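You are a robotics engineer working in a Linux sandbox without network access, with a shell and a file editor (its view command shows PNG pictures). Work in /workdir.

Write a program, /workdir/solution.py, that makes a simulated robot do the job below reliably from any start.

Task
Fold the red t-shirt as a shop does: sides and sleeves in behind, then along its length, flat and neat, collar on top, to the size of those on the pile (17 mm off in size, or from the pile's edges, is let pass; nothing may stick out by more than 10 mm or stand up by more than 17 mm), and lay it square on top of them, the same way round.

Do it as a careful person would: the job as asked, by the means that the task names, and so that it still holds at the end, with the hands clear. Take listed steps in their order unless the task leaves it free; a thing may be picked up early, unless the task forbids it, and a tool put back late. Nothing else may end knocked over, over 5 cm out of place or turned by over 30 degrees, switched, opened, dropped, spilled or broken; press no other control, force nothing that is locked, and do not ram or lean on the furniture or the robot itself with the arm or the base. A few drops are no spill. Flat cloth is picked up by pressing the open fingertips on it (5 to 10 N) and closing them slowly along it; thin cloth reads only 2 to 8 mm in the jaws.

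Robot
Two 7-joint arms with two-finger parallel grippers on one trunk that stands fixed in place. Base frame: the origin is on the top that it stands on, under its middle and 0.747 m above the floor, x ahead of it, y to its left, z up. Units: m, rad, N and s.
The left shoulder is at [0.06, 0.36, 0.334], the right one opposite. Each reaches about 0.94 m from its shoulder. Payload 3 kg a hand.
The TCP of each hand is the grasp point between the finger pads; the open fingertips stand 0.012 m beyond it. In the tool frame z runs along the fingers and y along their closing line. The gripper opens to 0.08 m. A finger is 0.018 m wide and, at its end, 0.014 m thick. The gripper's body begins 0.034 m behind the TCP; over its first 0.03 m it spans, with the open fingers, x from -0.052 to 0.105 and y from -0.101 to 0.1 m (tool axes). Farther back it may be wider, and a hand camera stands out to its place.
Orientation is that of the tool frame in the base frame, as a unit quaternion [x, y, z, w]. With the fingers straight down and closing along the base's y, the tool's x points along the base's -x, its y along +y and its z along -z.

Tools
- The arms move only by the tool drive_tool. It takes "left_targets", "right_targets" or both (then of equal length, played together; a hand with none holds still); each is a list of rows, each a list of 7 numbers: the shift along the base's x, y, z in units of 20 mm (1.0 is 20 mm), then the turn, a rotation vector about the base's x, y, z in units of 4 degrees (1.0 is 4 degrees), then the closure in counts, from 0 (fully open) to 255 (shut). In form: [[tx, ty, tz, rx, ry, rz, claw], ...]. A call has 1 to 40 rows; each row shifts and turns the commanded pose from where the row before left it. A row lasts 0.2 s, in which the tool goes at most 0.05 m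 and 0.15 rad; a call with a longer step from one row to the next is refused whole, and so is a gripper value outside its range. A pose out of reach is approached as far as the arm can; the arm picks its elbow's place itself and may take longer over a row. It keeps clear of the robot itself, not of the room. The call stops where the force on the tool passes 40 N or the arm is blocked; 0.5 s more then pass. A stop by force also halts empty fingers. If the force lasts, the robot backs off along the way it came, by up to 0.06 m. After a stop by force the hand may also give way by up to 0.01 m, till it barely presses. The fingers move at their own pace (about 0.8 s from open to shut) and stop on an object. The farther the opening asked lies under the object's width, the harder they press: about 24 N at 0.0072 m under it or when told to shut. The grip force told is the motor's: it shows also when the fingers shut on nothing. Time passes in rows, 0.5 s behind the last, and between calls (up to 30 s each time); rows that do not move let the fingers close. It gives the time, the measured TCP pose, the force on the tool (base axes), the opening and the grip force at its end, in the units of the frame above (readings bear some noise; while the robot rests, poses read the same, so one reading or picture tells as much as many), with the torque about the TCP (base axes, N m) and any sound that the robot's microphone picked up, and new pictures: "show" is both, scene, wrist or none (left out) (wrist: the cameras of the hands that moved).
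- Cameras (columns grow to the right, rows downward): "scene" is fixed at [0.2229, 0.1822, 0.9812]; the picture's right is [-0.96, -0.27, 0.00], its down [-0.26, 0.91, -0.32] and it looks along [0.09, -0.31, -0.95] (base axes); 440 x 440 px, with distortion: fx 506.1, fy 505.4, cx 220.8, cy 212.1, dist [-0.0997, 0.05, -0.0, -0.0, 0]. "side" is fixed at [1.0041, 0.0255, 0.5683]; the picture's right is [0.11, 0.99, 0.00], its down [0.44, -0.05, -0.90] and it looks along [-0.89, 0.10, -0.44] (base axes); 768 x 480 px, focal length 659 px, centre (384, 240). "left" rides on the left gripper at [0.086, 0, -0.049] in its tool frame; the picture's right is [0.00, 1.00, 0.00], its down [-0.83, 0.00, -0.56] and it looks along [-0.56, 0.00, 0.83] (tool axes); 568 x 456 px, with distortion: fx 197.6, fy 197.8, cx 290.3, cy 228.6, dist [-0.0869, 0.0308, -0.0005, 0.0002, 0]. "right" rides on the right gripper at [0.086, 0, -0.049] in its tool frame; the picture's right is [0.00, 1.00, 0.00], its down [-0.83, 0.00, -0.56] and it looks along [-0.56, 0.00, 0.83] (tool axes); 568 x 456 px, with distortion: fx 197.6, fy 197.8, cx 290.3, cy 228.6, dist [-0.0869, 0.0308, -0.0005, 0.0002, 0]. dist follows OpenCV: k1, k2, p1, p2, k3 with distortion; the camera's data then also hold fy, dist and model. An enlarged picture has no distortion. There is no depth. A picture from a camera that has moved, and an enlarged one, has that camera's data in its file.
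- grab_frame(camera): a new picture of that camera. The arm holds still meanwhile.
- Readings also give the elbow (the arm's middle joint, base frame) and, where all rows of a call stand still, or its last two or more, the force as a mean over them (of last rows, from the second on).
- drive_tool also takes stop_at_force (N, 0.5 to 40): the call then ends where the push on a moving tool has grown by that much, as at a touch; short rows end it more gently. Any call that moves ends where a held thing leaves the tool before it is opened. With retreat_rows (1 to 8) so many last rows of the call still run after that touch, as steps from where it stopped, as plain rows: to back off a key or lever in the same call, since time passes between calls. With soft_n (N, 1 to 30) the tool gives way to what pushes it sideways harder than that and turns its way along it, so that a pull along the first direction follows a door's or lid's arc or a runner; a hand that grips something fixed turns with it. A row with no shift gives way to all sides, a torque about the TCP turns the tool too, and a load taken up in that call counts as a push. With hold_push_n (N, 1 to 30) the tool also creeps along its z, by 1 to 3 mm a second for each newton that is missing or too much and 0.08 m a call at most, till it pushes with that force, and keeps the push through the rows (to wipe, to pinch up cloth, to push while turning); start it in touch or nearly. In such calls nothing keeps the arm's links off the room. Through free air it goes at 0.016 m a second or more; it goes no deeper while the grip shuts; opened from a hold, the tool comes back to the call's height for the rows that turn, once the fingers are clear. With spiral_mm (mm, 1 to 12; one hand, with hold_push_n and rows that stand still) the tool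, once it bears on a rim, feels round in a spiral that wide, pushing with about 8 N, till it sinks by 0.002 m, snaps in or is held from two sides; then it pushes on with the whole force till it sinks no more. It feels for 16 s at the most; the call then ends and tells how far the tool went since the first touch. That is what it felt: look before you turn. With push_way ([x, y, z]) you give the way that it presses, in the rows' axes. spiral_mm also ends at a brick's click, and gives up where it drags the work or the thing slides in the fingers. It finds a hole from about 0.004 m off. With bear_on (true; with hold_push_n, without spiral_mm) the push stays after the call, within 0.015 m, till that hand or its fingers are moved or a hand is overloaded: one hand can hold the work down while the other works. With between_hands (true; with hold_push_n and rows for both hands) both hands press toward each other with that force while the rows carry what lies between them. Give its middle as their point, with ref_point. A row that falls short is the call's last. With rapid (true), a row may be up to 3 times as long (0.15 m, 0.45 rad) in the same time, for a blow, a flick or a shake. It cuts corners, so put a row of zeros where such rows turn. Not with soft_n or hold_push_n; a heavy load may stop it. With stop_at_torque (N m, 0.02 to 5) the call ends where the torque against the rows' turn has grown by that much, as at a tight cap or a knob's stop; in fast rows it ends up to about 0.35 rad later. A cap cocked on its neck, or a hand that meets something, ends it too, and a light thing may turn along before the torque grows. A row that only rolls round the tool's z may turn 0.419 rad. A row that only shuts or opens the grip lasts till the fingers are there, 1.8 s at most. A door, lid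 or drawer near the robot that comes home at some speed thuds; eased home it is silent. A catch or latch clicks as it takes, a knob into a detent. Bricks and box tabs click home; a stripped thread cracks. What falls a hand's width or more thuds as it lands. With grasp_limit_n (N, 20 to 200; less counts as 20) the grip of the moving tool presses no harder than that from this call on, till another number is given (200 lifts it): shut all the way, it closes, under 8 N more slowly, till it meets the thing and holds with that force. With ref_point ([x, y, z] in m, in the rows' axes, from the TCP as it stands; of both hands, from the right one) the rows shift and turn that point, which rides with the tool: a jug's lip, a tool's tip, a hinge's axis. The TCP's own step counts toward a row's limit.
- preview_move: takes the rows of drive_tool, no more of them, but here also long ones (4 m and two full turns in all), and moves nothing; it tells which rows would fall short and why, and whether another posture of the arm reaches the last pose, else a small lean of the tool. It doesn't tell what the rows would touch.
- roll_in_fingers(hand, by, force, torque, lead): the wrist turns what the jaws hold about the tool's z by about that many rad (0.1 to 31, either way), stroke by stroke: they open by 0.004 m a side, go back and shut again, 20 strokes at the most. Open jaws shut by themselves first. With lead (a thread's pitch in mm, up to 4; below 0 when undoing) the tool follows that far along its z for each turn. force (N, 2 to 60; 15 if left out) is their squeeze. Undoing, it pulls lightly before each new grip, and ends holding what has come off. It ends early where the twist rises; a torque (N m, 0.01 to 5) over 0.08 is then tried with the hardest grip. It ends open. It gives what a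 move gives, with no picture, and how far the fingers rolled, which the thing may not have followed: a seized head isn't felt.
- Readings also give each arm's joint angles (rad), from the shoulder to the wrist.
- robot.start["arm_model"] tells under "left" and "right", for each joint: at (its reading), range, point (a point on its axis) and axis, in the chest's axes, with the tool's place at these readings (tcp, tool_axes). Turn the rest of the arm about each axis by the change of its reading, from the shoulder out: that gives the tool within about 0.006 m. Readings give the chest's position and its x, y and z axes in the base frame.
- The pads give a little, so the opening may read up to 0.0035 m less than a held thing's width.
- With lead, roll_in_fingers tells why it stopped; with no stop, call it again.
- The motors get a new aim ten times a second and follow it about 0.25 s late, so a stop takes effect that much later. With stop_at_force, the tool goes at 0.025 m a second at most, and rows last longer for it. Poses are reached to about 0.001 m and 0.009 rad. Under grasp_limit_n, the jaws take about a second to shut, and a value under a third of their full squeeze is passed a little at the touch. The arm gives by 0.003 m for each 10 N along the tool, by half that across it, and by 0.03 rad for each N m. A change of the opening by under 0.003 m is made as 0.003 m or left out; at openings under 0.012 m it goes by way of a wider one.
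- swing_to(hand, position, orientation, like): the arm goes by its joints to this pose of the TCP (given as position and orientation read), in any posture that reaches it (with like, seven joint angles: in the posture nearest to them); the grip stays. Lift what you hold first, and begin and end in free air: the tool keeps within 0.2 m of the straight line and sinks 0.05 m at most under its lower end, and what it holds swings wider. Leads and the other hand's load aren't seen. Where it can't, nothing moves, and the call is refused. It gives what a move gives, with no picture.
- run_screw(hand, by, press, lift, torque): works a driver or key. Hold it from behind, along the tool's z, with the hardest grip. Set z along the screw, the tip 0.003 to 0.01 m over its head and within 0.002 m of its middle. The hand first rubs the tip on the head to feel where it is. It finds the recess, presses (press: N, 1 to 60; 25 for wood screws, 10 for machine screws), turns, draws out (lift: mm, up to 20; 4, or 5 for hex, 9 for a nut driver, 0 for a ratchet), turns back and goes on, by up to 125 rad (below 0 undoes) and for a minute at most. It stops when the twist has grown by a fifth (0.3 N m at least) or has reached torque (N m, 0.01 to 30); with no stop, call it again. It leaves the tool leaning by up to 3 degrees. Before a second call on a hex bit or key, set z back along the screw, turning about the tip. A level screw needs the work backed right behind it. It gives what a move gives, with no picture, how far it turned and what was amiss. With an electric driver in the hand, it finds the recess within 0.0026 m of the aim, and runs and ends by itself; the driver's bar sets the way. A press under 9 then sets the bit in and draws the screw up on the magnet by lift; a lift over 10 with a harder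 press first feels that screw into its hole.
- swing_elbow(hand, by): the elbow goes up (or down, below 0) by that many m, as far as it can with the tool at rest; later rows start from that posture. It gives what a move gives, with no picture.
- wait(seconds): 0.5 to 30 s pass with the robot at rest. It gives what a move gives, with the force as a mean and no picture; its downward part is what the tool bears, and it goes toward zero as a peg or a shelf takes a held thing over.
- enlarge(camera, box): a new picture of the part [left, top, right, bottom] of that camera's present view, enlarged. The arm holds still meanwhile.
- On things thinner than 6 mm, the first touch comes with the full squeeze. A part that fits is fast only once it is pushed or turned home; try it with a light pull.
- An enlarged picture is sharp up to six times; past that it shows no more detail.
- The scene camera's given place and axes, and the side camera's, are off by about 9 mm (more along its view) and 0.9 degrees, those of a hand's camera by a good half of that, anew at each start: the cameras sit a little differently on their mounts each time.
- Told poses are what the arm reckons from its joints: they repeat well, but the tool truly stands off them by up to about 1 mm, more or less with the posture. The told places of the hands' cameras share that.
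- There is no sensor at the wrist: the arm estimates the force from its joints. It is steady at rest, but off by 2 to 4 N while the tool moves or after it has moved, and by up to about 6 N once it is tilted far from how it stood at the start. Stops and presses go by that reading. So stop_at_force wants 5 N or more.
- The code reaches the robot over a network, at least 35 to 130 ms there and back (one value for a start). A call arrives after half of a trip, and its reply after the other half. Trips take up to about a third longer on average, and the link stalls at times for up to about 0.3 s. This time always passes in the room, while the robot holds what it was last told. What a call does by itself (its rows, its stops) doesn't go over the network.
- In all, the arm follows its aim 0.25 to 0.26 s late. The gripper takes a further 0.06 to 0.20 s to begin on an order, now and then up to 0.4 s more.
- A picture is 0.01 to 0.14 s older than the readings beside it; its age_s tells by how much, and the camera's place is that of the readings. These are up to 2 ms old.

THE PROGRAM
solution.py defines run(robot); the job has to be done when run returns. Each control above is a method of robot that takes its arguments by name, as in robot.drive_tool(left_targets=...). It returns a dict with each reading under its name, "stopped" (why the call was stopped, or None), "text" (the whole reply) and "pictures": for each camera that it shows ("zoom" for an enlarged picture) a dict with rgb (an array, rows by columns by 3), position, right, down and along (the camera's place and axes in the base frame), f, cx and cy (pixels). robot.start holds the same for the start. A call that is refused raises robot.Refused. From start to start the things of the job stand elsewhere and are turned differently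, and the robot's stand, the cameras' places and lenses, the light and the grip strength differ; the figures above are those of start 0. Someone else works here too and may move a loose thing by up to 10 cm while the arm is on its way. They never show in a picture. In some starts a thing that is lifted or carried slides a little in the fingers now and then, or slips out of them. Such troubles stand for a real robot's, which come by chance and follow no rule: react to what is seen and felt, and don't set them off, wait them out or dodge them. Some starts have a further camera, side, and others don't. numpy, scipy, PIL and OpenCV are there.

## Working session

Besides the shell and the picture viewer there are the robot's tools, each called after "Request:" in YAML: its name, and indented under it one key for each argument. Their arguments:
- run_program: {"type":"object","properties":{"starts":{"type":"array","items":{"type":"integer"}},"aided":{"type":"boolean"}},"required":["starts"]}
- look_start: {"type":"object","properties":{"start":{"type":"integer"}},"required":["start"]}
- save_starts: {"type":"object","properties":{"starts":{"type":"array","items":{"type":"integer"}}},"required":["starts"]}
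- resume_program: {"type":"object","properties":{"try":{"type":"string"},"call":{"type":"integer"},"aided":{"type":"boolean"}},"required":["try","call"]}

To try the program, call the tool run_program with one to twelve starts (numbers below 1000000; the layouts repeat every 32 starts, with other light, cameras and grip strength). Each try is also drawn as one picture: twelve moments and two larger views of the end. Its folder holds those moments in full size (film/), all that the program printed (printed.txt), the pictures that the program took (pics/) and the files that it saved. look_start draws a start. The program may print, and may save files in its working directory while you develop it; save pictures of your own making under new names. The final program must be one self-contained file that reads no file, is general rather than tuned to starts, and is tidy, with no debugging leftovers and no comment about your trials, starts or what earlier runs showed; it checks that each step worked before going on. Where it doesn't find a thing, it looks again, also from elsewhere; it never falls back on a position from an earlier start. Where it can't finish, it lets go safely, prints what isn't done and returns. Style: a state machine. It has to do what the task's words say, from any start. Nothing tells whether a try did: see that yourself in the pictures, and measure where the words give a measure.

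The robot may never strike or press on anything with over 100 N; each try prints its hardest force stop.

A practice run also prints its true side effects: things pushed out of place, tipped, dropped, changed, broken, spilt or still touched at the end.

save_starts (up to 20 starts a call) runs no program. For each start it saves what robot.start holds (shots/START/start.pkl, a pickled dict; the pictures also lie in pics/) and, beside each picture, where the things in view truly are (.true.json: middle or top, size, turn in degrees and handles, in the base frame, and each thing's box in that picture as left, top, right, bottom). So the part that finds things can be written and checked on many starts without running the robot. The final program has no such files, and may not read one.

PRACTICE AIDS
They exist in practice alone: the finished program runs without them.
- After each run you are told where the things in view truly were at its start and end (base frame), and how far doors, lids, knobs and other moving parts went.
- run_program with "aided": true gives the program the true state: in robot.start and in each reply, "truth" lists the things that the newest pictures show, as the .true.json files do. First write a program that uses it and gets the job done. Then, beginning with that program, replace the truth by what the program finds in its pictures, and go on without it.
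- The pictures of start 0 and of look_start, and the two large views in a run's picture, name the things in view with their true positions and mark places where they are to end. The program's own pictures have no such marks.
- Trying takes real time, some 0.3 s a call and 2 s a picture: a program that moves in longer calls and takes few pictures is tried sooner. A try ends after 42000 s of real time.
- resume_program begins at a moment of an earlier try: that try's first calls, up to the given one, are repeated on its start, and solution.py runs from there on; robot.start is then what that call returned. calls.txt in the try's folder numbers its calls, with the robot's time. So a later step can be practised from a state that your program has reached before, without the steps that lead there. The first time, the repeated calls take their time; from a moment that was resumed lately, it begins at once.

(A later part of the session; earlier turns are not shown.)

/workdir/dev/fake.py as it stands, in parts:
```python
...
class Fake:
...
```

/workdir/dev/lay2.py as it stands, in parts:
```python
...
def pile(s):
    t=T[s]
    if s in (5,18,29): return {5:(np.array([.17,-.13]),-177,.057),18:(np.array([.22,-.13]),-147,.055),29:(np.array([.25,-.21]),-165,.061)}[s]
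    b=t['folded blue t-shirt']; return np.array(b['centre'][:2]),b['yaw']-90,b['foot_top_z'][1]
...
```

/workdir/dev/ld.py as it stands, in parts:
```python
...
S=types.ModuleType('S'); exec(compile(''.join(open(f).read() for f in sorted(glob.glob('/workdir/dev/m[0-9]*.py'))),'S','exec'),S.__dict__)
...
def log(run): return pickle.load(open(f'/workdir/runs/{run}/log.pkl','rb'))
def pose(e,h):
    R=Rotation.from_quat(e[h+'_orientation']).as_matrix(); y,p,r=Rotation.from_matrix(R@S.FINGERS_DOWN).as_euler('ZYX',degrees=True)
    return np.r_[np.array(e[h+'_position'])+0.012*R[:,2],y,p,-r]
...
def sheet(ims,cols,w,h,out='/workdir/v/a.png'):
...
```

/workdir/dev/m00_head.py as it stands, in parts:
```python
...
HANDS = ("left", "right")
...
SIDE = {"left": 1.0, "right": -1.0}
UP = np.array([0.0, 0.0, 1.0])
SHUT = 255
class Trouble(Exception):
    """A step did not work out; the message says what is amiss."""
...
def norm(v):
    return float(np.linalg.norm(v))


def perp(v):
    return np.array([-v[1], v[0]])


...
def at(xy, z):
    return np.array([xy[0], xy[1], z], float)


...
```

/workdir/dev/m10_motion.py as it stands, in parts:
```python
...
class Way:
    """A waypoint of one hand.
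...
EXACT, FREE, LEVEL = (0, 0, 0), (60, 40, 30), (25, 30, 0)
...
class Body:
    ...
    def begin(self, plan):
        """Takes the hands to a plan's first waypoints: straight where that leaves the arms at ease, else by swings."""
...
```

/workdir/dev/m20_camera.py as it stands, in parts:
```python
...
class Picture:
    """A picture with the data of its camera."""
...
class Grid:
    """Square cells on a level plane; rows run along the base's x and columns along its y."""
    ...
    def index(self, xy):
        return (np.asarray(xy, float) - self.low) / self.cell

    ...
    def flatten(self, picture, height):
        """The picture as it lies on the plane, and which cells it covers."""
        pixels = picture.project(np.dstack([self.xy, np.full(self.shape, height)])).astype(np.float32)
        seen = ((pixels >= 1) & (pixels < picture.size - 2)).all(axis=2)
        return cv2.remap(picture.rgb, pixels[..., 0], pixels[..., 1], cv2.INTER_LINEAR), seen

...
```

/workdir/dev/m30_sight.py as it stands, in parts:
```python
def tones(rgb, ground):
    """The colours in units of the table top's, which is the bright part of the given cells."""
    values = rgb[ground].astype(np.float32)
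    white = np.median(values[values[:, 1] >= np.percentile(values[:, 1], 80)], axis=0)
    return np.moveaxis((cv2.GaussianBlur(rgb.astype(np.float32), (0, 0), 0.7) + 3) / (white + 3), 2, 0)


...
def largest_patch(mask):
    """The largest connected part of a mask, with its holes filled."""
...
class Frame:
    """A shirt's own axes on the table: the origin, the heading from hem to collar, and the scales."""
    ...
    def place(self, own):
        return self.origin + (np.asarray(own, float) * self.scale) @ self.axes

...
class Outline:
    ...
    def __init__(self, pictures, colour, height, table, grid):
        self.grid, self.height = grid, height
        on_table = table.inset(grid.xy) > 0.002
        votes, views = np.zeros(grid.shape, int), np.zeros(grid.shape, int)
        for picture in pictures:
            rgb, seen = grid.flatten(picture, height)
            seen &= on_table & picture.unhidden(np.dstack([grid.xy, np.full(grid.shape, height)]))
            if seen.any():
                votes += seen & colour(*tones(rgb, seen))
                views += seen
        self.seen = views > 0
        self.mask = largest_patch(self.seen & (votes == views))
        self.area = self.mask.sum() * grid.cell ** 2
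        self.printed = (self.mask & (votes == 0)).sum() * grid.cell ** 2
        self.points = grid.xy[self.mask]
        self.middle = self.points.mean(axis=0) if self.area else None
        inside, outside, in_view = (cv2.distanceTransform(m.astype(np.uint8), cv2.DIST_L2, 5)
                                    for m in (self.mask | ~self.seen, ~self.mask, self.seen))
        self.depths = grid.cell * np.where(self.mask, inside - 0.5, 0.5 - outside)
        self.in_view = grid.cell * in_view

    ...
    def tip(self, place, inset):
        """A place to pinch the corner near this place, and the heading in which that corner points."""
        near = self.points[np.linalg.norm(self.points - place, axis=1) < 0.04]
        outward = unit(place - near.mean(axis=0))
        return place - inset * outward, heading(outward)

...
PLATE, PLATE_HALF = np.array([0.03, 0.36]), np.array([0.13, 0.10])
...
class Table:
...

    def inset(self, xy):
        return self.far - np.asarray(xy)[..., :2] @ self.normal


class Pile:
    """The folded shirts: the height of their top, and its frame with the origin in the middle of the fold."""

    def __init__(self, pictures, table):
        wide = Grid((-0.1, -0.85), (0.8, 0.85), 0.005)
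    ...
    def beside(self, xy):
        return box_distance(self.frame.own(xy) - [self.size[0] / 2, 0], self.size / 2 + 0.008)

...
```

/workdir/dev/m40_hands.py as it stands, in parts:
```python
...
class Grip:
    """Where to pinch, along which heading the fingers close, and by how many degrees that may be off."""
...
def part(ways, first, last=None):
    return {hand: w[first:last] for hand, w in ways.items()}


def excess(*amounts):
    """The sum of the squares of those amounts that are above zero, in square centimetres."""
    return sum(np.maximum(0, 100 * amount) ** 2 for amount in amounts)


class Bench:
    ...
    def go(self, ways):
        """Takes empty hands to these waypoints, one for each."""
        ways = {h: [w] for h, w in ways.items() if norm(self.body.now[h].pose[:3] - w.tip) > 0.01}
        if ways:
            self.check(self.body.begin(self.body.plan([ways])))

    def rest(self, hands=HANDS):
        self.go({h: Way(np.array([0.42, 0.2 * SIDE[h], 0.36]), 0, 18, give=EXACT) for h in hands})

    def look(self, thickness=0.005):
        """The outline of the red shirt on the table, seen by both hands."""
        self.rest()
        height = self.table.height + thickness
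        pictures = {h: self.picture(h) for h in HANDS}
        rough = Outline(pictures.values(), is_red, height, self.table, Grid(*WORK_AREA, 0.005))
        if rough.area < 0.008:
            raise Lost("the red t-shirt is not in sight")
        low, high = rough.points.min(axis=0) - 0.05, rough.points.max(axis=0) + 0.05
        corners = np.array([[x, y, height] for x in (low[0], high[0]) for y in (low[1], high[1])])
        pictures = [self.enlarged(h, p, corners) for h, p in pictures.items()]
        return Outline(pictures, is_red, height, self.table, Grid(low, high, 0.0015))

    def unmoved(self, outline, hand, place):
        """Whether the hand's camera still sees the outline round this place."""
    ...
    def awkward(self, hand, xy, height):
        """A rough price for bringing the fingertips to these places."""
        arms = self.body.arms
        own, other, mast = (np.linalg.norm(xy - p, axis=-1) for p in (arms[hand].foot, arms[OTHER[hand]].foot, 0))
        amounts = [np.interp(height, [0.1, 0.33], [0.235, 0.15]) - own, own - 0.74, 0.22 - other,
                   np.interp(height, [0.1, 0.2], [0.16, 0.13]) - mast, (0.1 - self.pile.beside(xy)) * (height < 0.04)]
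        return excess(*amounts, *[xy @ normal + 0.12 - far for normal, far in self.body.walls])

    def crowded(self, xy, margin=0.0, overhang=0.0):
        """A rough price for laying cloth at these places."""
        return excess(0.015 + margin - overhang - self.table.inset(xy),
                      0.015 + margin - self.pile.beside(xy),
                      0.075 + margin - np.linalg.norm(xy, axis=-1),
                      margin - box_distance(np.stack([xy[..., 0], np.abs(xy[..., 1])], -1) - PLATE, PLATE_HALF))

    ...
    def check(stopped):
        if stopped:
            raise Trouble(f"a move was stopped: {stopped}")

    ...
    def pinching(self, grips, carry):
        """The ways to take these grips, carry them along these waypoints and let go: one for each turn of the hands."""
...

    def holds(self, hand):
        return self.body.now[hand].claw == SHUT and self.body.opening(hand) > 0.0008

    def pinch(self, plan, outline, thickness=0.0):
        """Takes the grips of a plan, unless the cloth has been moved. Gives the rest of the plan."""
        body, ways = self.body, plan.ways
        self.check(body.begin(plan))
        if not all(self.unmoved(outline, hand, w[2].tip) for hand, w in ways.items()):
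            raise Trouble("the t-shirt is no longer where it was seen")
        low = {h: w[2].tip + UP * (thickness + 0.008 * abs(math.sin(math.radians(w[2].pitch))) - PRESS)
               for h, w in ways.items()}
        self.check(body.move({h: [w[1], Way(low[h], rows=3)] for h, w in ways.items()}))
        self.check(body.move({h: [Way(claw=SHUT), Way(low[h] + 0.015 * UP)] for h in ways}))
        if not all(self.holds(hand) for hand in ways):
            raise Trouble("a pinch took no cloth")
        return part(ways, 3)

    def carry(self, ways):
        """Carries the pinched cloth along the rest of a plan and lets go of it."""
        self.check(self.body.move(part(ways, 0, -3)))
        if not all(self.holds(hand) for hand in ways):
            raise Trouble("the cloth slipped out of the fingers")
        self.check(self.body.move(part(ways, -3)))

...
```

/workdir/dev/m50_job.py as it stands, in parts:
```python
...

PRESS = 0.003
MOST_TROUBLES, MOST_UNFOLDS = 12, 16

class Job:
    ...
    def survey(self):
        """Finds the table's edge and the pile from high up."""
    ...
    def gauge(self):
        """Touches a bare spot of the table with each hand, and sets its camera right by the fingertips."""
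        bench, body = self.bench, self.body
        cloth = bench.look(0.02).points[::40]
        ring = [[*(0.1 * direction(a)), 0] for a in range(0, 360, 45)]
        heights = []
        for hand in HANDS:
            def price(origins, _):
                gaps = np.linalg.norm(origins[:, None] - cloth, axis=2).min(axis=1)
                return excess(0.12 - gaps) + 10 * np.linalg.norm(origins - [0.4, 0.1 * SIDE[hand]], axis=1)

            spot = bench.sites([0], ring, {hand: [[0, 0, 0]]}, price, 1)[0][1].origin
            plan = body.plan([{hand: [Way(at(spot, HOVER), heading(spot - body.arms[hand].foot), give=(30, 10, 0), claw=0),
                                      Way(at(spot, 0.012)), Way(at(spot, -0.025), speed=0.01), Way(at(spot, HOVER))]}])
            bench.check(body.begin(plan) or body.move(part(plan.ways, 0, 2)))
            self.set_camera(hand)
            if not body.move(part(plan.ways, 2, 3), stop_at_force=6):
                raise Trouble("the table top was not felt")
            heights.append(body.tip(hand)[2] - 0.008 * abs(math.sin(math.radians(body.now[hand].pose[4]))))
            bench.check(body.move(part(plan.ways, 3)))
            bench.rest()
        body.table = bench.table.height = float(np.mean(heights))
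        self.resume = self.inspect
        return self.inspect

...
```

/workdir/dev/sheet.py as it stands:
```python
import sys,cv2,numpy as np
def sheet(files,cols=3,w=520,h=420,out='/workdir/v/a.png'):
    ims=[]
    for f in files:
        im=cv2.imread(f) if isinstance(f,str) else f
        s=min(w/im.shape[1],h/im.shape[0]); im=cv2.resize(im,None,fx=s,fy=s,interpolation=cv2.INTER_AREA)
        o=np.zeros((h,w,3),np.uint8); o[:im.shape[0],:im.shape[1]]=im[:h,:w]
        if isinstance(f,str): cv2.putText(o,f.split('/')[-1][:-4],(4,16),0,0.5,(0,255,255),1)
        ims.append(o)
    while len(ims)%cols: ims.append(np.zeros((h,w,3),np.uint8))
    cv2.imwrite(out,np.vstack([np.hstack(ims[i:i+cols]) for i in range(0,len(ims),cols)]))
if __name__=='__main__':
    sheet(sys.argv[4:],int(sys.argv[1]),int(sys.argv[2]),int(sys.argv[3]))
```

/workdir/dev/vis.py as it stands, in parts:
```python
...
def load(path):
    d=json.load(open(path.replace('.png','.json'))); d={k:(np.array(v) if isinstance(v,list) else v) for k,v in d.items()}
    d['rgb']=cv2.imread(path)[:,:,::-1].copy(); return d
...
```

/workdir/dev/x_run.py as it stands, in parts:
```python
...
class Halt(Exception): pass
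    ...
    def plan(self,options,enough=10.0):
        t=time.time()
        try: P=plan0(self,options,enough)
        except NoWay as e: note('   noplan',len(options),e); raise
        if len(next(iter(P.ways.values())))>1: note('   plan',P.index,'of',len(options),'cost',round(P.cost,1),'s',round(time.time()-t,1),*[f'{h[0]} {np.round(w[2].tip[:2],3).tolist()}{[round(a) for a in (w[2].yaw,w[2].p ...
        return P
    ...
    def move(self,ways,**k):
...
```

View /workdir/v/a.png

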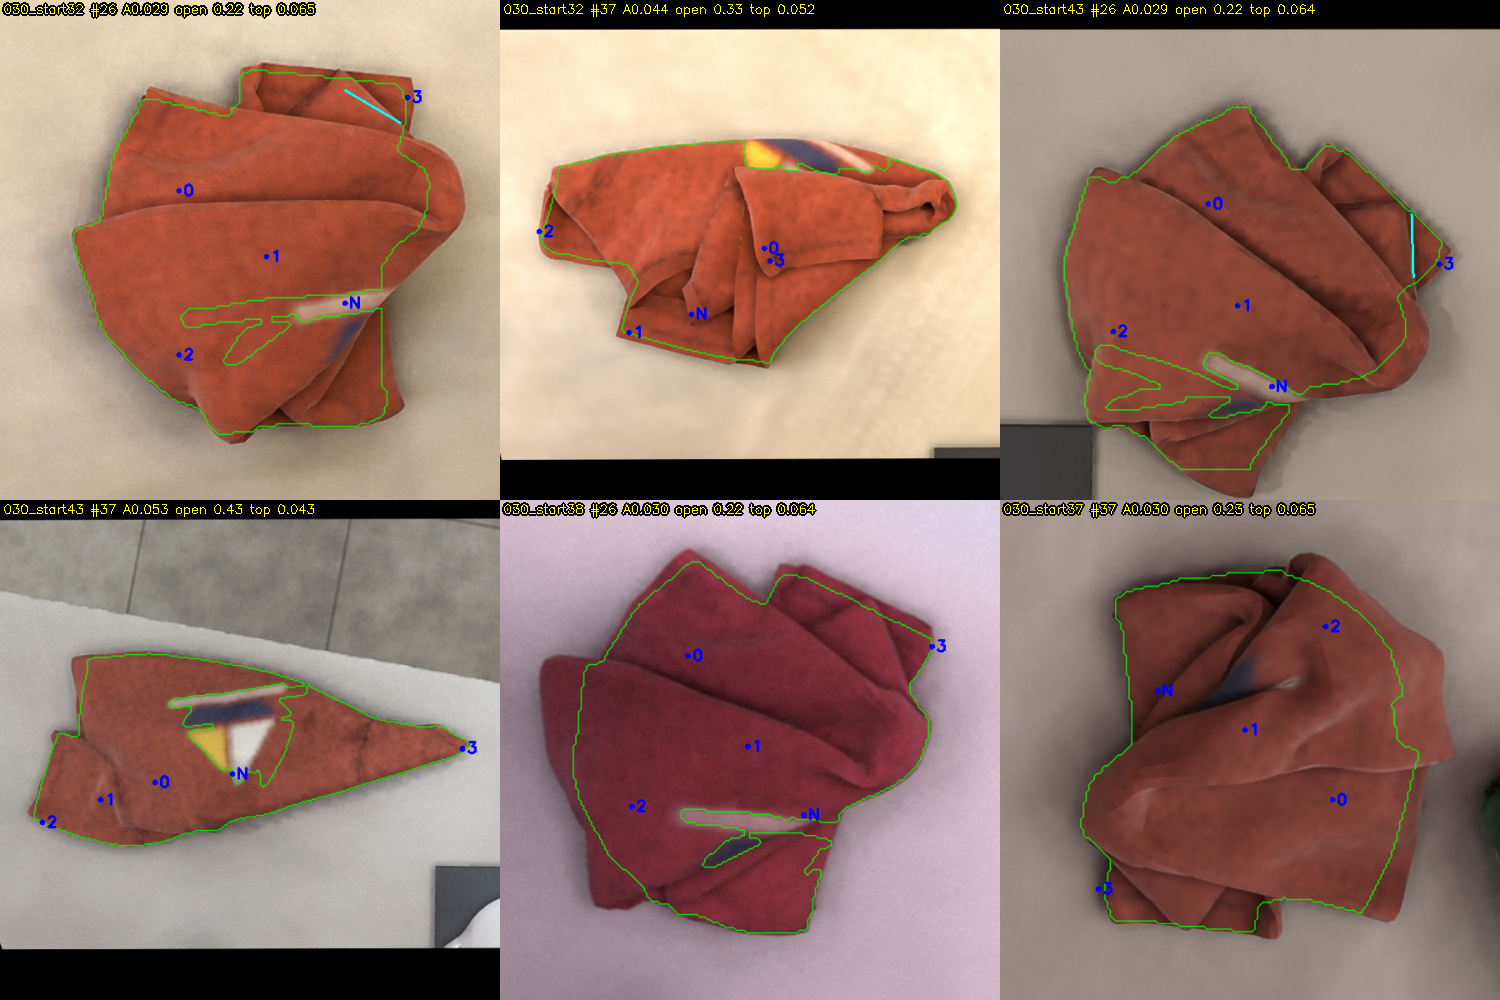

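```bash
cd /workdir/dev; sed -n 1,25p t3.py | cut -c1-240; cat lay2.py | head -20 | cut -c1-240
```

```text
import sys,glob,pickle,time; sys.path.insert(0,'/workdir/dev')
exec(''.join(open(f'/workdir/dev/{m}.py').read() for m in ('m00_head','m10_motion','m20_camera','m30_sight')))
from sheet import sheet
T=pickle.load(open('/workdir/dev/truth0.pkl','rb')); ims=[]
for s in range(32):
    P=pickle.load(open(glob.glob(f'/workdir/runs/0*_start{s}/survey.pkl')[0],'rb'))['pictures']; pics=[Picture(P[h]) for h in HANDS]
    t0=time.time(); tb=Table(pics); m=[tb.wall_match(pics,tb.far+g) for g in np.arange(-0.01,0.08,0.005)]; t1=time.time()
    p=Pile(pics,tb); b=T[s].get('folded blue t-shirt')
    print(s,round(tb.far,2),'wall',round(max(m),2),round(-0.01+0.005*np.argmax(m),3),'pile',p.size.round(3),round(p.match,2),*(((p.middle-b['centre'][:2]).round(3),round(wrap(p.frame.angle-b['yaw']-90),1)) if b else (p.middle.round(3),round
    g=p.outline.grid; im=g.flatten(pics[int(p.middle[1]<0)],p.outline.height)[0][:,:,::-1].copy()
    for q in g.index(p.frame.place((pattern(-PACKET[1]/2,PACKET[1]/2,LENGTH-PACKET[0])-[LENGTH-PACKET[0],0])*p.size/PACKET)): im[int(round(q[0])),int(round(q[1]))]=(0,0,255)
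    ims.append(im[25:-25,25:-25])
sheet(ims[:12],6,250,250)
import sys,pickle,glob,time; sys.path.insert(0,'/workdir/dev')
exec(open('/workdir/dev/m00_head.py').read()+open('/workdir/dev/m10_motion.py').read())
import fake
np.set_printoptions(precision=2,suppress=True,linewidth=170)
S=sys.modules[__name__]
T=pickle.load(open('/workdir/dev/truth0.pkl','rb')); E=pickle.load(open('/workdir/dev/edges.pkl','rb'))
class Box:
    def __init__(s,c,ang,top): s.c=c; s.u=direction(ang); s.top=top
    def distance(s,p):
        d=p[...,:2]-s.c
        return np.maximum(np.maximum(abs(d@s.u)-0.12,abs(d@perp(s.u))-0.10),p[...,2]-s.top)
def pile(s):
    t=T[s]
    if s in (5,18,29): return {5:(np.array([.17,-.13]),-177,.057),18:(np.array([.22,-.13]),-147,.055),29:(np.array([.25,-.21]),-165,.061)}[s]
    b=t['folded blue t-shirt']; return np.array(b['centre'][:2]),b['yaw']-90,b['foot_top_z'][1]
def body(s):
    b=Body(fake.Fake(S,s)); c,ang,top=pile(s); b.table=top-0.062; b.pile=Box(c,ang,top)
    a,d=E[s]; n=direction(a)
    b.walls=[(n,d)] if d>0.58 else [(-n,0.78-d)]
    return b,c,ang,top
```

```bash
cd /workdir/dev; cat > t5.py <<'EOF'
from ld import *
ims=[]; W={}
for s in range(32):
    P=pickle.load(open(glob.glob(f'/workdir/runs/0*_start{s}/survey.pkl')[0],'rb'))['pictures']; pics=[S.Picture(P[h]) for h in S.HANDS]
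    g=S.Grid((-0.3,-1.0),(0.9,1.0),0.005); a,b=[g.flatten(p,-0.005)[0] for p in pics]; im=np.where((g.xy[...,1]>0)[...,None],a,b)
    im[:,[100,300]]=(0,255,0)
    ims.append((im[::-1,::-1],str(s)))
sheet(ims,5,320,192)
EOF
python3 t5.py
```

```text
(no output)
```

View /workdir/v/a.png

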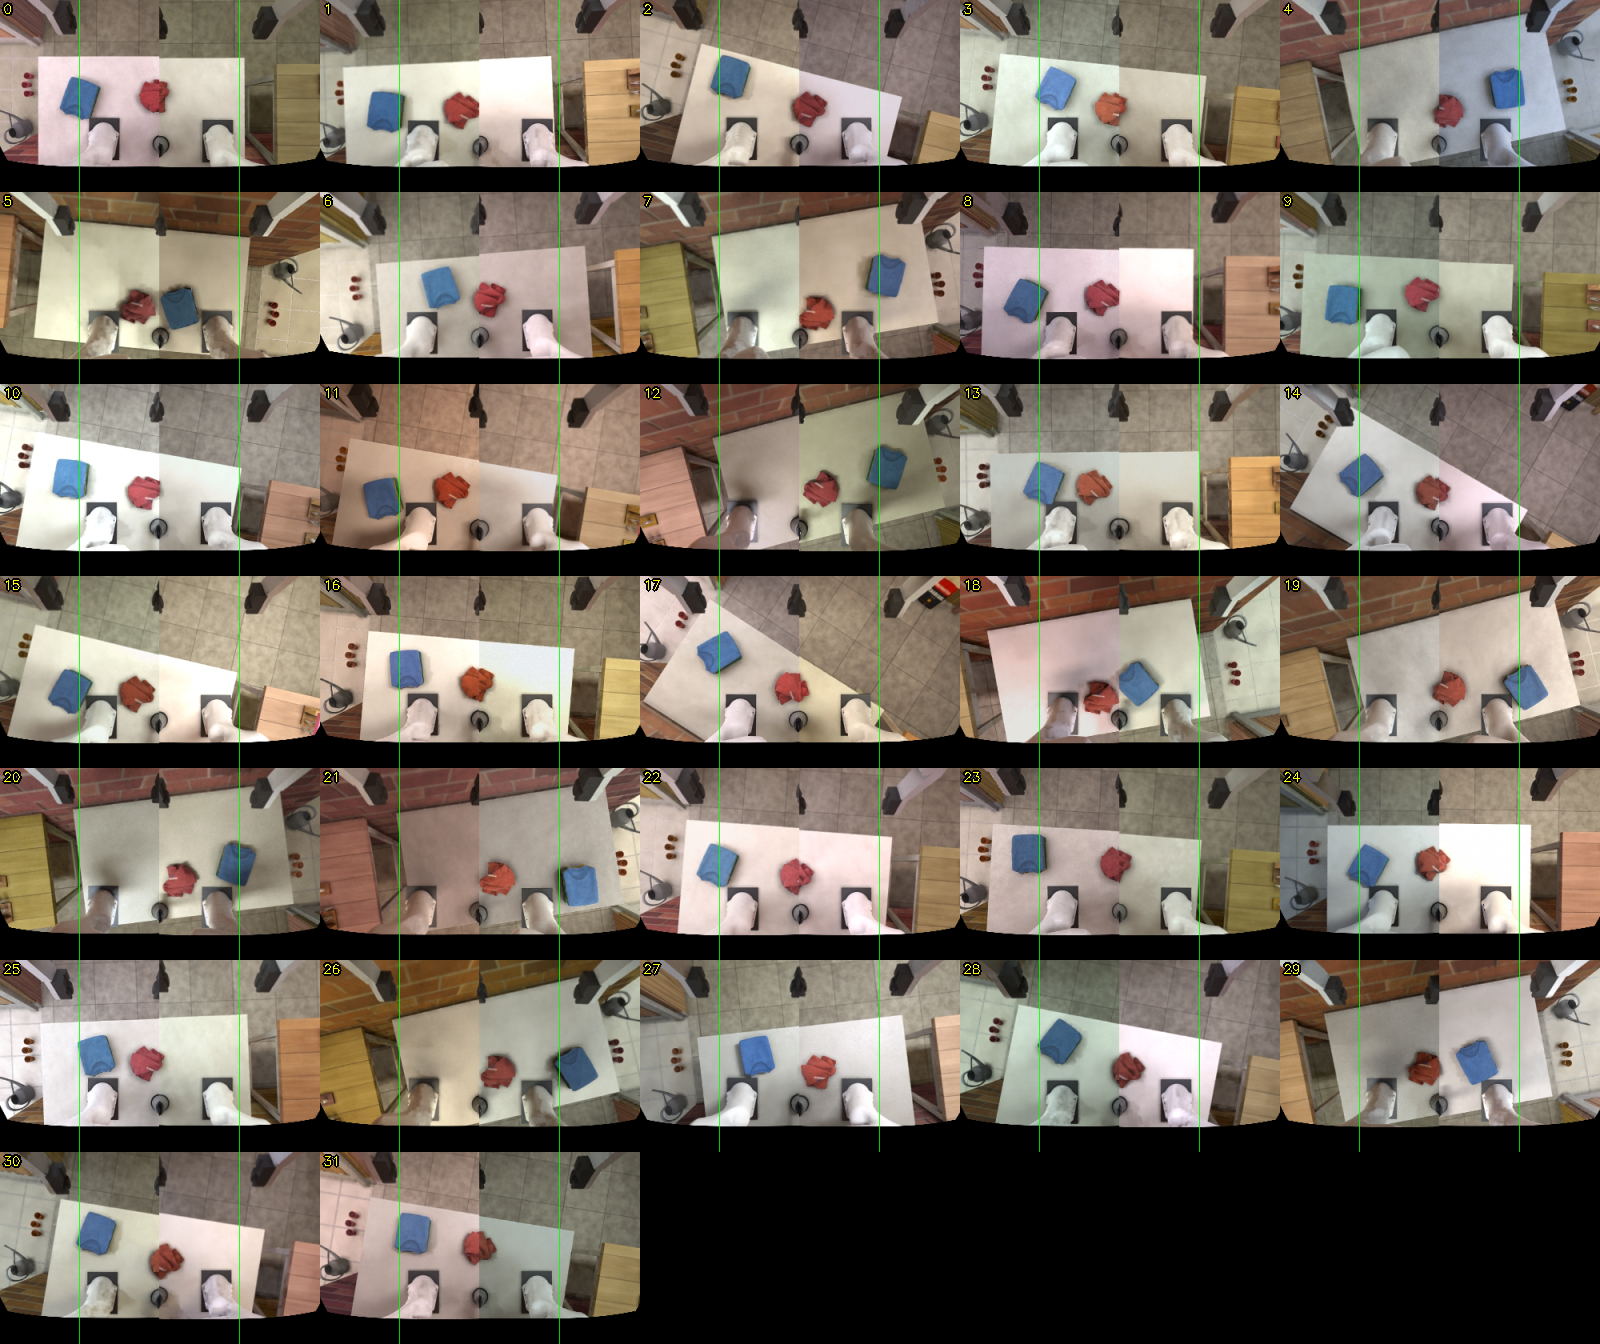

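```bash
cd /workdir/dev; python3 - <<'EOF'
from ld import *
for run,ns in(('030_start43',(39,41,42,43,54)),('030_start38',(28,29,30,39)),('030_start32',(29,30))):
    L=log(run)
    for n in ns:
        e=L[n-1]
        if 'left_position' not in e: continue
        print(run,n,e['call'],*[f"\n    {h} {np.round(pose(e,h),4).tolist()} F{e[h+'_ft_force']} T{e[h+'_ft_torque']} o{e[h+'_opening']} dz{[round(r[2]*20,1) for r in e['kw'].get(h+'_targets',[])]}" for h in S.HANDS if h+'_targets' in e['kw']])
print(log('030_start43')[40]['text'][:900])
EOF
```

```text
030_start43 41 drive_tool 
    left [0.2189, 0.1666, 0.0027, -19.6424, 26.557, 0.4985] F[-2.5, -0.1, 4.3] T[-0.13, -0.2, 0.23] o0.036 dz[-33.3, -33.3, -33.3, -6.5, -6.5, -6.5] 
    right [0.2926, -0.2794, 0.0036, 8.3278, 30.0485, -0.93] F[0.4, 0.0, 2.3] T[0.0, 0.03, 0.02] o0.0357 dz[-33.3, -33.3, -33.3, -6.3, -6.3, -6.3]
030_start43 42 drive_tool 
    left [0.2191, 0.1666, 0.0025, -19.677, 26.6477, 0.6428] F[-1.8, 0.1, 6.0] T[-0.19, -0.31, 0.28] o0.04 dz[0.0] 
    right [0.2927, -0.2795, 0.0032, 8.4895, 30.037, -1.0917] F[0.4, -0.8, 4.7] T[0.09, 0.23, -0.1] o0.0397 dz[0.0]
030_start43 43 drive_tool 
    right [0.2923, -0.2796, 0.1763, 8.5488, 23.8567, 4.5375] F[1.6, -0.2, -1.0] T[-0.06, 0.27, 0.02] o0.0397 dz[19.6, 38.6, 38.6, 38.5, 38.5]
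030_start43 54 drive_tool 
    left [0.2184, 0.1654, 0.0025, -8.6722, 24.9404, 0.9802] F[-1.6, 1.8, 3.4] T[-0.21, -0.18, 0.08] o0.036 dz[-33.3, -33.3, -33.3, -6.5, -6.5, -6.5] 
    right [0.295, -0.2778, 0.0033, -18.0312, 30.7232, -1.2613] F[0.2, 0.1, 2.5] T[0.21, -0.03, -0.04] o0.0357 dz[-33.5, -33.5, -33.5, -6.3, -6.3, -6.3]
030_start38 29 drive_tool 
    right [0.2748, -0.1461, 0.0109, 61.4068, 6.1247, -2.0386] F[-0.2, 2.1, 4.5] T[-0.29, 0.07, 0.07] o0.0394 dz[-33.2, -33.2, -33.2, -7.3, -7.3, -7.3]
030_start38 30 drive_tool 
    left [0.4194, 0.2001, 0.3602, 0.1382, 18.1895, -0.1382] F[-1.1, 0.5, -2.6] T[-0.12, -0.11, 0.0] o0.04 dz[0.0] 
    right [0.2748, -0.1468, 0.0125, 61.3889, 6.2018, -1.6831] F[0.0, 3.0, 1.7] T[-0.37, 0.01, -0.04] o0.0394 dz[0.0]
030_start38 39 drive_tool 
    right [0.2728, -0.1458, 0.0099, 79.1443, 18.8494, -0.5025] F[-1.9, -4.1, 37.1] T[0.21, 0.89, 0.25] o0.0396 dz[-33.3, -33.3, -33.3, -6.8, -6.8, -6.8]
030_start32 29 drive_tool 
    right [0.3763, -0.0201, -0.0012, -30.5258, -9.4438, -0.6767] F[-1.7, -3.7, 14.8] T[0.44, -0.19, -0.17] o0.0395 dz[-33.3, -33.3, -33.3, -7.2, -7.2, -7.2]
030_start32 30 drive_tool 
    right [0.375, -0.0216, 0.0062, -30.5318, -9.6533, -0.3751] F[-1.4, -0.5, -1.3] T[0.01, -0.14, -0.17] o0.0038 dz[0.0, 15.0]
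t: 59.5
left_position: [0.224, 0.1649, 0.0134]
left_orientation: [0.165, 0.959, 0.035, -0.227]
left_ft_force: [-2.5, -0.1, 4.3]
left_ft_torque: [-0.13, -0.2, 0.23]
left_opening: 0.036
left_gripper_force: 0.0
left_joint angles: [0.901, 0.269, -0.061, 2.82, 0.499, 0.518, 0.007]
left_elbow: [0.1649, 0.2348, 0.617]
right_position: [0.2986, -0.2787, 0.014]
right_orientation: [-0.068, 0.963, -0.011, -0.259]
right_ft_force: [0.4, 0.0, 2.3]
right_ft_torque: [0.0, 0.03, 0.02]
right_opening: 0.0357
right_gripper_force: 0.1
right_joint angles: [0.422, 0.286, -0.101, 2.78, 0.232, 0.604, -0.052]
right_elbow: [0.2169, -0.2991, 0.614]
left joints allow a turn about the tool's z of: [4.712, -2.269]
right joints allow a turn about the tool's z of: [2.793, -4.538]
chest position: [-0.0001, 0.0, 0.3341]
chest axes: [[1.0, 0.0, 0.0001], [0.0, 1.0, 0.0], [-0.0001, 0.0, 1.0]]
stops so far: 1, the hardest at 5
```

```bash
cd /workdir/dev; for e in 15 16 17 19; do echo "#### e$e"; cat e$e.py | cut -c1-250; done
```

```text
#### e15
def fold(x,o,ang,sgn,h,al,ac,short,half=0.0945):
    b=x.b; zt=x.zt; u=direction(ang); v=perp(u)*sgn
    R=ac-half-short/2; mid=ac-R
    w=[Way(at(o+al*u+(mid+R*math.cos(a))*v,zt+0.008+0.75*R*math.sin(a)),speed=0.15) for a in np.radians([45,90,135])]
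    w[1].give=(10,20,10)
    w+=[Way(at(o+al*u+(mid-R)*v,zt+0.01),give=(10,20,0),rows=2)]
    w=x.pinch({h:(o+al*u+ac*v,ang+90)},{h:w},op=0.028,lift=0.01,give=(15,30,0),enough=15)
    b.move(w,show='wrist'); rep(b,'folded'); x.let([h],op=0.028)
def go(robot):
    x=X(robot,-0.004); b=x.b; zt=x.zt
    o=np.array([0.118,0.002]); x.park(['left'],0.3)
    fold(x,o,7.6,-1,'right',0.025,0.142,0.0); x.zoom('left',(0.33,0))
    fold(x,o,7.6,-1,'right',0.32,0.238,0.04); x.park(['right'],0.3); x.zoom('right',(0.33,0))
    fold(x,o,7.6,1,'left',0.02,0.142,0.0); x.zoom('right',(0.33,0))
    fold(x,o,7.6,1,'left',0.34,0.188,0.02); x.look((0.33,0))
#### e16
def fold(x,o,ang,sgn,pts,half=0.0945):
    b=x.b; zt=x.zt; u=direction(ang); v=perp(u)*sgn
    def path(al,ac,short,bias):
        R=ac-half-short/2; mid=ac-R
        w=[Way(at(o+(al+bias*(1-math.cos(a))/2)*u+(mid+R*math.cos(a))*v,zt+0.008+0.75*R*math.sin(a)),speed=0.15) for a in np.radians([45,90,135])]
        w[1].give=(10,20,10)
        return w+[Way(at(o+(al+bias)*u+(mid-R)*v,zt+0.01),give=(10,20,0),rows=2)]
    w=x.pinch({h:(o+p[0]*u+p[1]*v,ang+90) for h,p in pts.items()},{h:path(*p) for h,p in pts.items()},op=0.028,lift=0.01,give=(15,30,0),enough=15)
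    b.move(w,show='wrist'); rep(b,'folded'); x.let(list(pts),op=0.028)
def go(robot):
    x=X(robot,-0.004); b=x.b; zt=x.zt
    o=np.array([0.118,0.002])
    fold(x,o,7.6,-1,{'right':(0.025,0.142,0.01,0),'left':(0.32,0.238,0.045,0)}); x.look((0.33,0))
    x.park(['right'],0.3)
    fold(x,o,7.6,1,{'left':(0.34,0.188,0.01,0.015)}); x.look((0.33,0))
#### e17
def fold(x,pts,close,hgt=0.75,op=0.028,land=0.01,give=(15,30,0),speed=0.15):
    b=x.b; zt=x.zt
    def path(p,q):
        R=norm(q-p)/2; m=(p+q)/2; d=unit(p-q)
        w=[Way(at(m+R*math.cos(a)*d,zt+0.008+hgt*R*math.sin(a)),speed=speed) for a in np.radians([45,90,135])]
        w[1].give=(15,20,20)
        return w+[Way(at(q,zt+land),give=(15,20,10),speed=speed,rows=2)]
    w=x.pinch({h:(p[0],close[h]) for h,p in pts.items()},{h:path(*p) for h,p in pts.items()},op=op,lift=0.01,give=give,enough=15)
    b.move(part(w,0,2)); x.side(); b.move(part(w,2),show='wrist'); rep(b,'folded'); x.let(list(pts),op=op)
def go(robot):
    x=X(robot,-0.004); b=x.b; zt=x.zt
    o=np.array([0.112,-0.002]); u=direction(6); v=perp(u); P=lambda al,ac:o+al*u+ac*v
    m=0.084
    fold(x,{'left':(P(0.008,0.143),P(0.008,2*m-0.143)),'right':(P(0.352,0.198),P(0.352,2*m-0.198+0.012))},{'left':96,'right':96}); x.look((0.33,0))
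    fold(x,{'left':(P(0.385,0.066),P(0.07,0.066)),'right':(P(0.395,-0.088),P(0.06,-0.088))},{'left':6,'right':6},hgt=0.7,op=0.034,land=0.016,give=(25,30,10)); x.look((0.25,0),0.2)
#### e19
def carry(x,h,p,ang,close,q,ang2,top,L=0.215,tilt=0):
    b=x.b; zt=x.zt; u=direction(ang2); turn=wrap(ang2-ang)
    ways=[Way(at(p-0.05*direction(ang),zt+0.15),give=(5,10,10)),Way(at(p-0.08*direction(ang),top+L+0.07),give=(10,20,20))]
    w=x.pinch({h:(p,ang+close)},{h:ways},op=0.034,lift=0.015,give=(2,20,0))
    b.move(w); x.side()
    yaw=b.now[h].pose[3]+turn
    P=b.plan([{h:[Way(at(q-(L-0.02)*u,top+L+0.07),yaw,give=(5,30,30)),Way(rows=3),
          Way(at(q-(L-0.04)*u,top+L-0.03),give=(5,20,20),speed=0.15),Way(at(q-0.07*u,top+0.09),give=(5,20,20),speed=0.15),Way(at(q,top+0.008),yaw,give=(1,10,5),speed=0.12),
          Way(claw=claw_for(0.04)),Way(at(q,top+0.035)),Way(at(q,top+0.14),give=FREE)]}])
    note('plan',P.cost,np.array([[v.yaw,v.pitch,v.roll] for v in P.ways[h]]).round())
    b.begin(P); w=P.ways; x.side(); b.move(part(w,1,3)); x.side(); b.move(part(w,3,5)); x.side(); rep(b,'laid')
    b.move(part(w,5))
def go(robot):
    x=X(robot,-0.004); b=x.b; zt=x.zt
    u=direction(-19); q=np.array([0.279,0.497])+0.1*u
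    carry(x,'left',np.array([0.322,0.002]),4,0,q,-19,0.055)
    b.begin(b.plan([{'left':[Way([0.36,0.48,0.36],0,28,give=EXACT)]}])); x.zoom('left',(0.28,0.5),0.17,0.06); x.side(); rep(b,'end')
```

```bash
cd /workdir/dev; python3 - <<'EOF'
s=open('m30_sight.py').read()
s=s.replace('''        votes, views = np.zeros(grid.shape, int), np.zeros(grid.shape, int)
''','''        self.seen, coloured, ruled_out = np.zeros((3, *grid.shape), bool)
''').replace('''                votes += seen & colour(*tones(rgb, seen))
                views += seen
        self.seen = views > 0
        self.mask = largest_patch(self.seen & (votes == views))
''','''                mask = seen & colour(*tones(rgb, seen))
                coloured |= mask
                ruled_out |= seen & ~ndimage.binary_fill_holes(mask)
                self.seen |= seen
        self.mask = largest_patch(self.seen & ~ruled_out)
''').replace("(self.mask & (votes == 0)).sum()","(self.mask & ~coloured).sum()")
s=s.replace('''    def inset(self, xy):
        return self.far - np.asarray(xy)[..., :2] @ self.normal
''','''    def inset(self, xy):
        return self.far - np.asarray(xy)[..., :2] @ self.normal

    def side_inset(self, xy):
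        """How far inside the table's sides these places are at least: it reaches as far as the arms' plates."""
        along, plates = xy @ perp(self.normal), PLATE * [[1, 1], [1, -1]] @ perp(self.normal)
        return np.minimum(plates[0] - along, along - plates[1]) + PLATE_HALF[1]
''')
open('m30_sight.py','w').write(s)

s=open('m40_hands.py').read()
s=s.replace('''                      0.015 + margin - self.pile.beside(xy),
''','''                      0.03 + margin - self.table.side_inset(xy),
                      0.015 + margin - self.pile.beside(xy),
''')
s=s.replace('''    def look(self, thickness=0.005):''','''    def stand_aside(self, hand):
        self.go({hand: Way(np.array([0.36, 0.46 * SIDE[hand], 0.3]), 15 * SIDE[hand], 10, give=EXACT)})

    def look(self, thickness=0.005):''')
a=s.index("    def pinch(self, plan"); b=s.index("    def carry(self")
s=s[:a]+'''    def yielded(self, hand):
        """By how much the arm gives under its push."""
        return self.body.tip(hand)[2] - self.body.now[hand].pose[2]

    def press(self, ways, thickness):
        """Goes to these waypoints, then slowly down till the fingertips bear on cloth of about this thickness at most."""
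        body = self.body
        floors = {h: at(w.tip, self.table.height + tip_rise(w.pitch) - 0.002) for h, w in ways.items()}
        steps = {h: [w, Way(floors[h] + (thickness + 0.007) * UP, speed=0.04), Way(floors[h] + thickness * UP, speed=0.012)]
                 for h, w in ways.items()}
        while steps:
            self.check(body.move(steps))
            steps = {h: [Way(at(floor, max(floor[2], body.now[h].pose[2] - 0.005)), speed=0.013)] for h, floor in floors.items()
                     if self.yielded(h) < 0.002 and body.now[h].pose[2] > floor[2] + 0.0005}

    def pinch(self, plan, outline, thickness):
        """Takes the grips of a plan, unless the cloth has been moved. Gives the rest of the plan."""
        body, ways = self.body, plan.ways
        self.check(body.begin(plan))
        if not all(self.unmoved(outline, hand, w[2].tip) for hand, w in ways.items()):
            raise Trouble("the t-shirt is no longer where it was seen")
        self.press({h: Way(w[1].tip + thickness * UP, claw=w[1].claw) for h, w in ways.items()}, thickness)
        self.check(body.move({h: [Way(body.now[h].pose[:3] + max(0, self.yielded(h) - 0.003) * UP), Way(claw=SHUT),
                                  Way(at(body.now[h].pose, body.tip(h)[2] + 0.008))] for h in ways}))
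        if not all(self.holds(hand) for hand in ways):
            raise Trouble("a pinch took no cloth")
        return part(ways, 3)

'''+s[b:]
s=s.replace('''def excess(*amounts):''','''def tip_rise(pitch):
    """How high the middle of a pitched fingertip stands when its edge touches."""
    return 0.008 * abs(math.sin(math.radians(pitch)))


def excess(*amounts):''')
s=s.replace('''    def holds(self, hand):''','''    def folding(self, spans, closing, thickness, opening=0.028):
        """The ways to fold with both hands. Each span is a place to pinch and the place to lay it on."""
        def arc(start, end):
            middle, level = (start + end) / 2, self.table.height + 0.008
            ways = [Way(at(middle + (start - middle) * math.cos(a), level + 0.75 * norm(start - middle) * math.sin(a)),
                        speed=0.15) for a in np.radians([45, 90, 135])]
            ways[1].give = (15, 20, 20)
            return ways + [Way(at(end, self.table.height + thickness), give=(15, 20, 5), speed=0.12)]

        orders = sorted((dict(zip(HANDS, np.array(order))) for order in (spans, spans[::-1])),
                        key=lambda order: sum(self.awkward(h, span, 0).sum() - 20 * SIDE[h] * span[0, 1]
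                                              for h, span in order.items()))
        return [ways for order in orders for ways in self.pinching(
            {h: Grip(span[0], closing, 15, opening) for h, span in order.items()},
            {h: arc(*span) for h, span in order.items()})]

    def holds(self, hand):''')
open('m40_hands.py','w').write(s)
s=open('m50_job.py').read()
s=s.replace("0.008 * abs(math.sin(math.radians(body.now[hand].pose[4]))))","tip_rise(body.now[hand].pose[4]))").replace("PRESS = 0.003\n","")
open('m50_job.py','w').write(s)
EOF
cat > world.py <<'EOF'
"""offline stand-in: job with the survey of a layout done"""
from ld import *
import fake,time
def job(s):
    r=fake.Fake(S,s); j=S.Job(r); f=f'/tmp/w/sv{s}.pkl'
    P=pickle.load(open(glob.glob(f'/workdir/runs/0*_start{s}/survey.pkl')[0],'rb'))['pictures']
    j.bench.picture=lambda h,data=None:S.Picture(P[h]); j.survey(); j.body.table=j.bench.table.height; j.bench.rest(); return j
EOF
cat > map1.py <<'EOF'
from world import *
j=job(0); b=j.bench; side=int(sys.argv[1])
for ang in(-40,-20,0,20,40):
  print('angle',ang)
  for x in(0.22,0.16,0.12,0.08):
    row=[]
    for y in(0.15,0.08,0,-0.08,-0.15):
        f=S.Frame((x,y),ang); sp=[f.place([[0.01,side*.146],[0.01,side*.055]]),f.place([[0.32,side*.236],[0.32,-side*.035]])]
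        o=b.folding(sp,ang+90,0.012)
        try: P=j.body.plan(o,25); w=P.ways; row.append(f"{P.cost:4.0f}{'L' if S.norm(w['left'][2].tip[:2]-sp[0][0])<.01 else 'R'}{max(abs(v[2].pitch) for v in w.values()):3.0f}")
        except S.NoWay as e: row.append('   -    ')
    print(f'{x:.2f}',' | '.join(row),flush=True)
EOF
(timeout 560 python3 map1.py 1 > /tmp/w/m1.txt; cat /tmp/w/m1.txt)
```

```text
angle -40
0.22    1L 18 |    1L 15 |    1L  9 |    1L  4 |    1L  0
0.16    3L 31 |    1L 23 |    1L 14 |    1L  6 |    1L  2
0.12    4R 10 |    2L 30 |    2L 16 |    2L  8 |    2L  4
0.08    7R 14 |    9L 33 |    8L 21 |   18L 11 |    5L 13
angle -20
0.22    8R 17 |    1R  2 |    1L 12 |    0L  8 |    0L  4
0.16    4R 17 |    1R  2 |    2L 23 |    1L 10 |    1L  6
0.12   17R 19 |    1R  3 |    4L 30 |    8L 19 |    5L 20
0.08    -     |    5R 17 |   18L 32 |   10L 17 |    2L 15
angle 0
0.22   21R 16 |    0R  0 |    0R  0 |    1R  3 |    2R  9
0.16   40R 20 |    2R 18 |    1R  3 |    8R 11 |    9R 12
0.12    -     |   15R 29 |    7R 13 |    4R 15 |    7R 17
0.08    -     |   44R 18 |   25R 19 |    -     |    -    
angle 20
0.22    -     |    6R 20 |    1R  7 |    2R 15 |    2R 10
0.16    -     |    -     |    -     |    4R 16 |   10R 18
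0.12    -     |    -     |    -     |    -     |    -    
0.08    -     |    -     |    -     |    -     |    -    
angle 40
0.22    -     |    -     |    -     |    -     |   10R 30
0.16    -     |    -     |    -     |    -     |    -    
0.12    -     |    -     |    -     |    -     |    -    
0.08    -     |    -     |    -     |    -     |    -    
```

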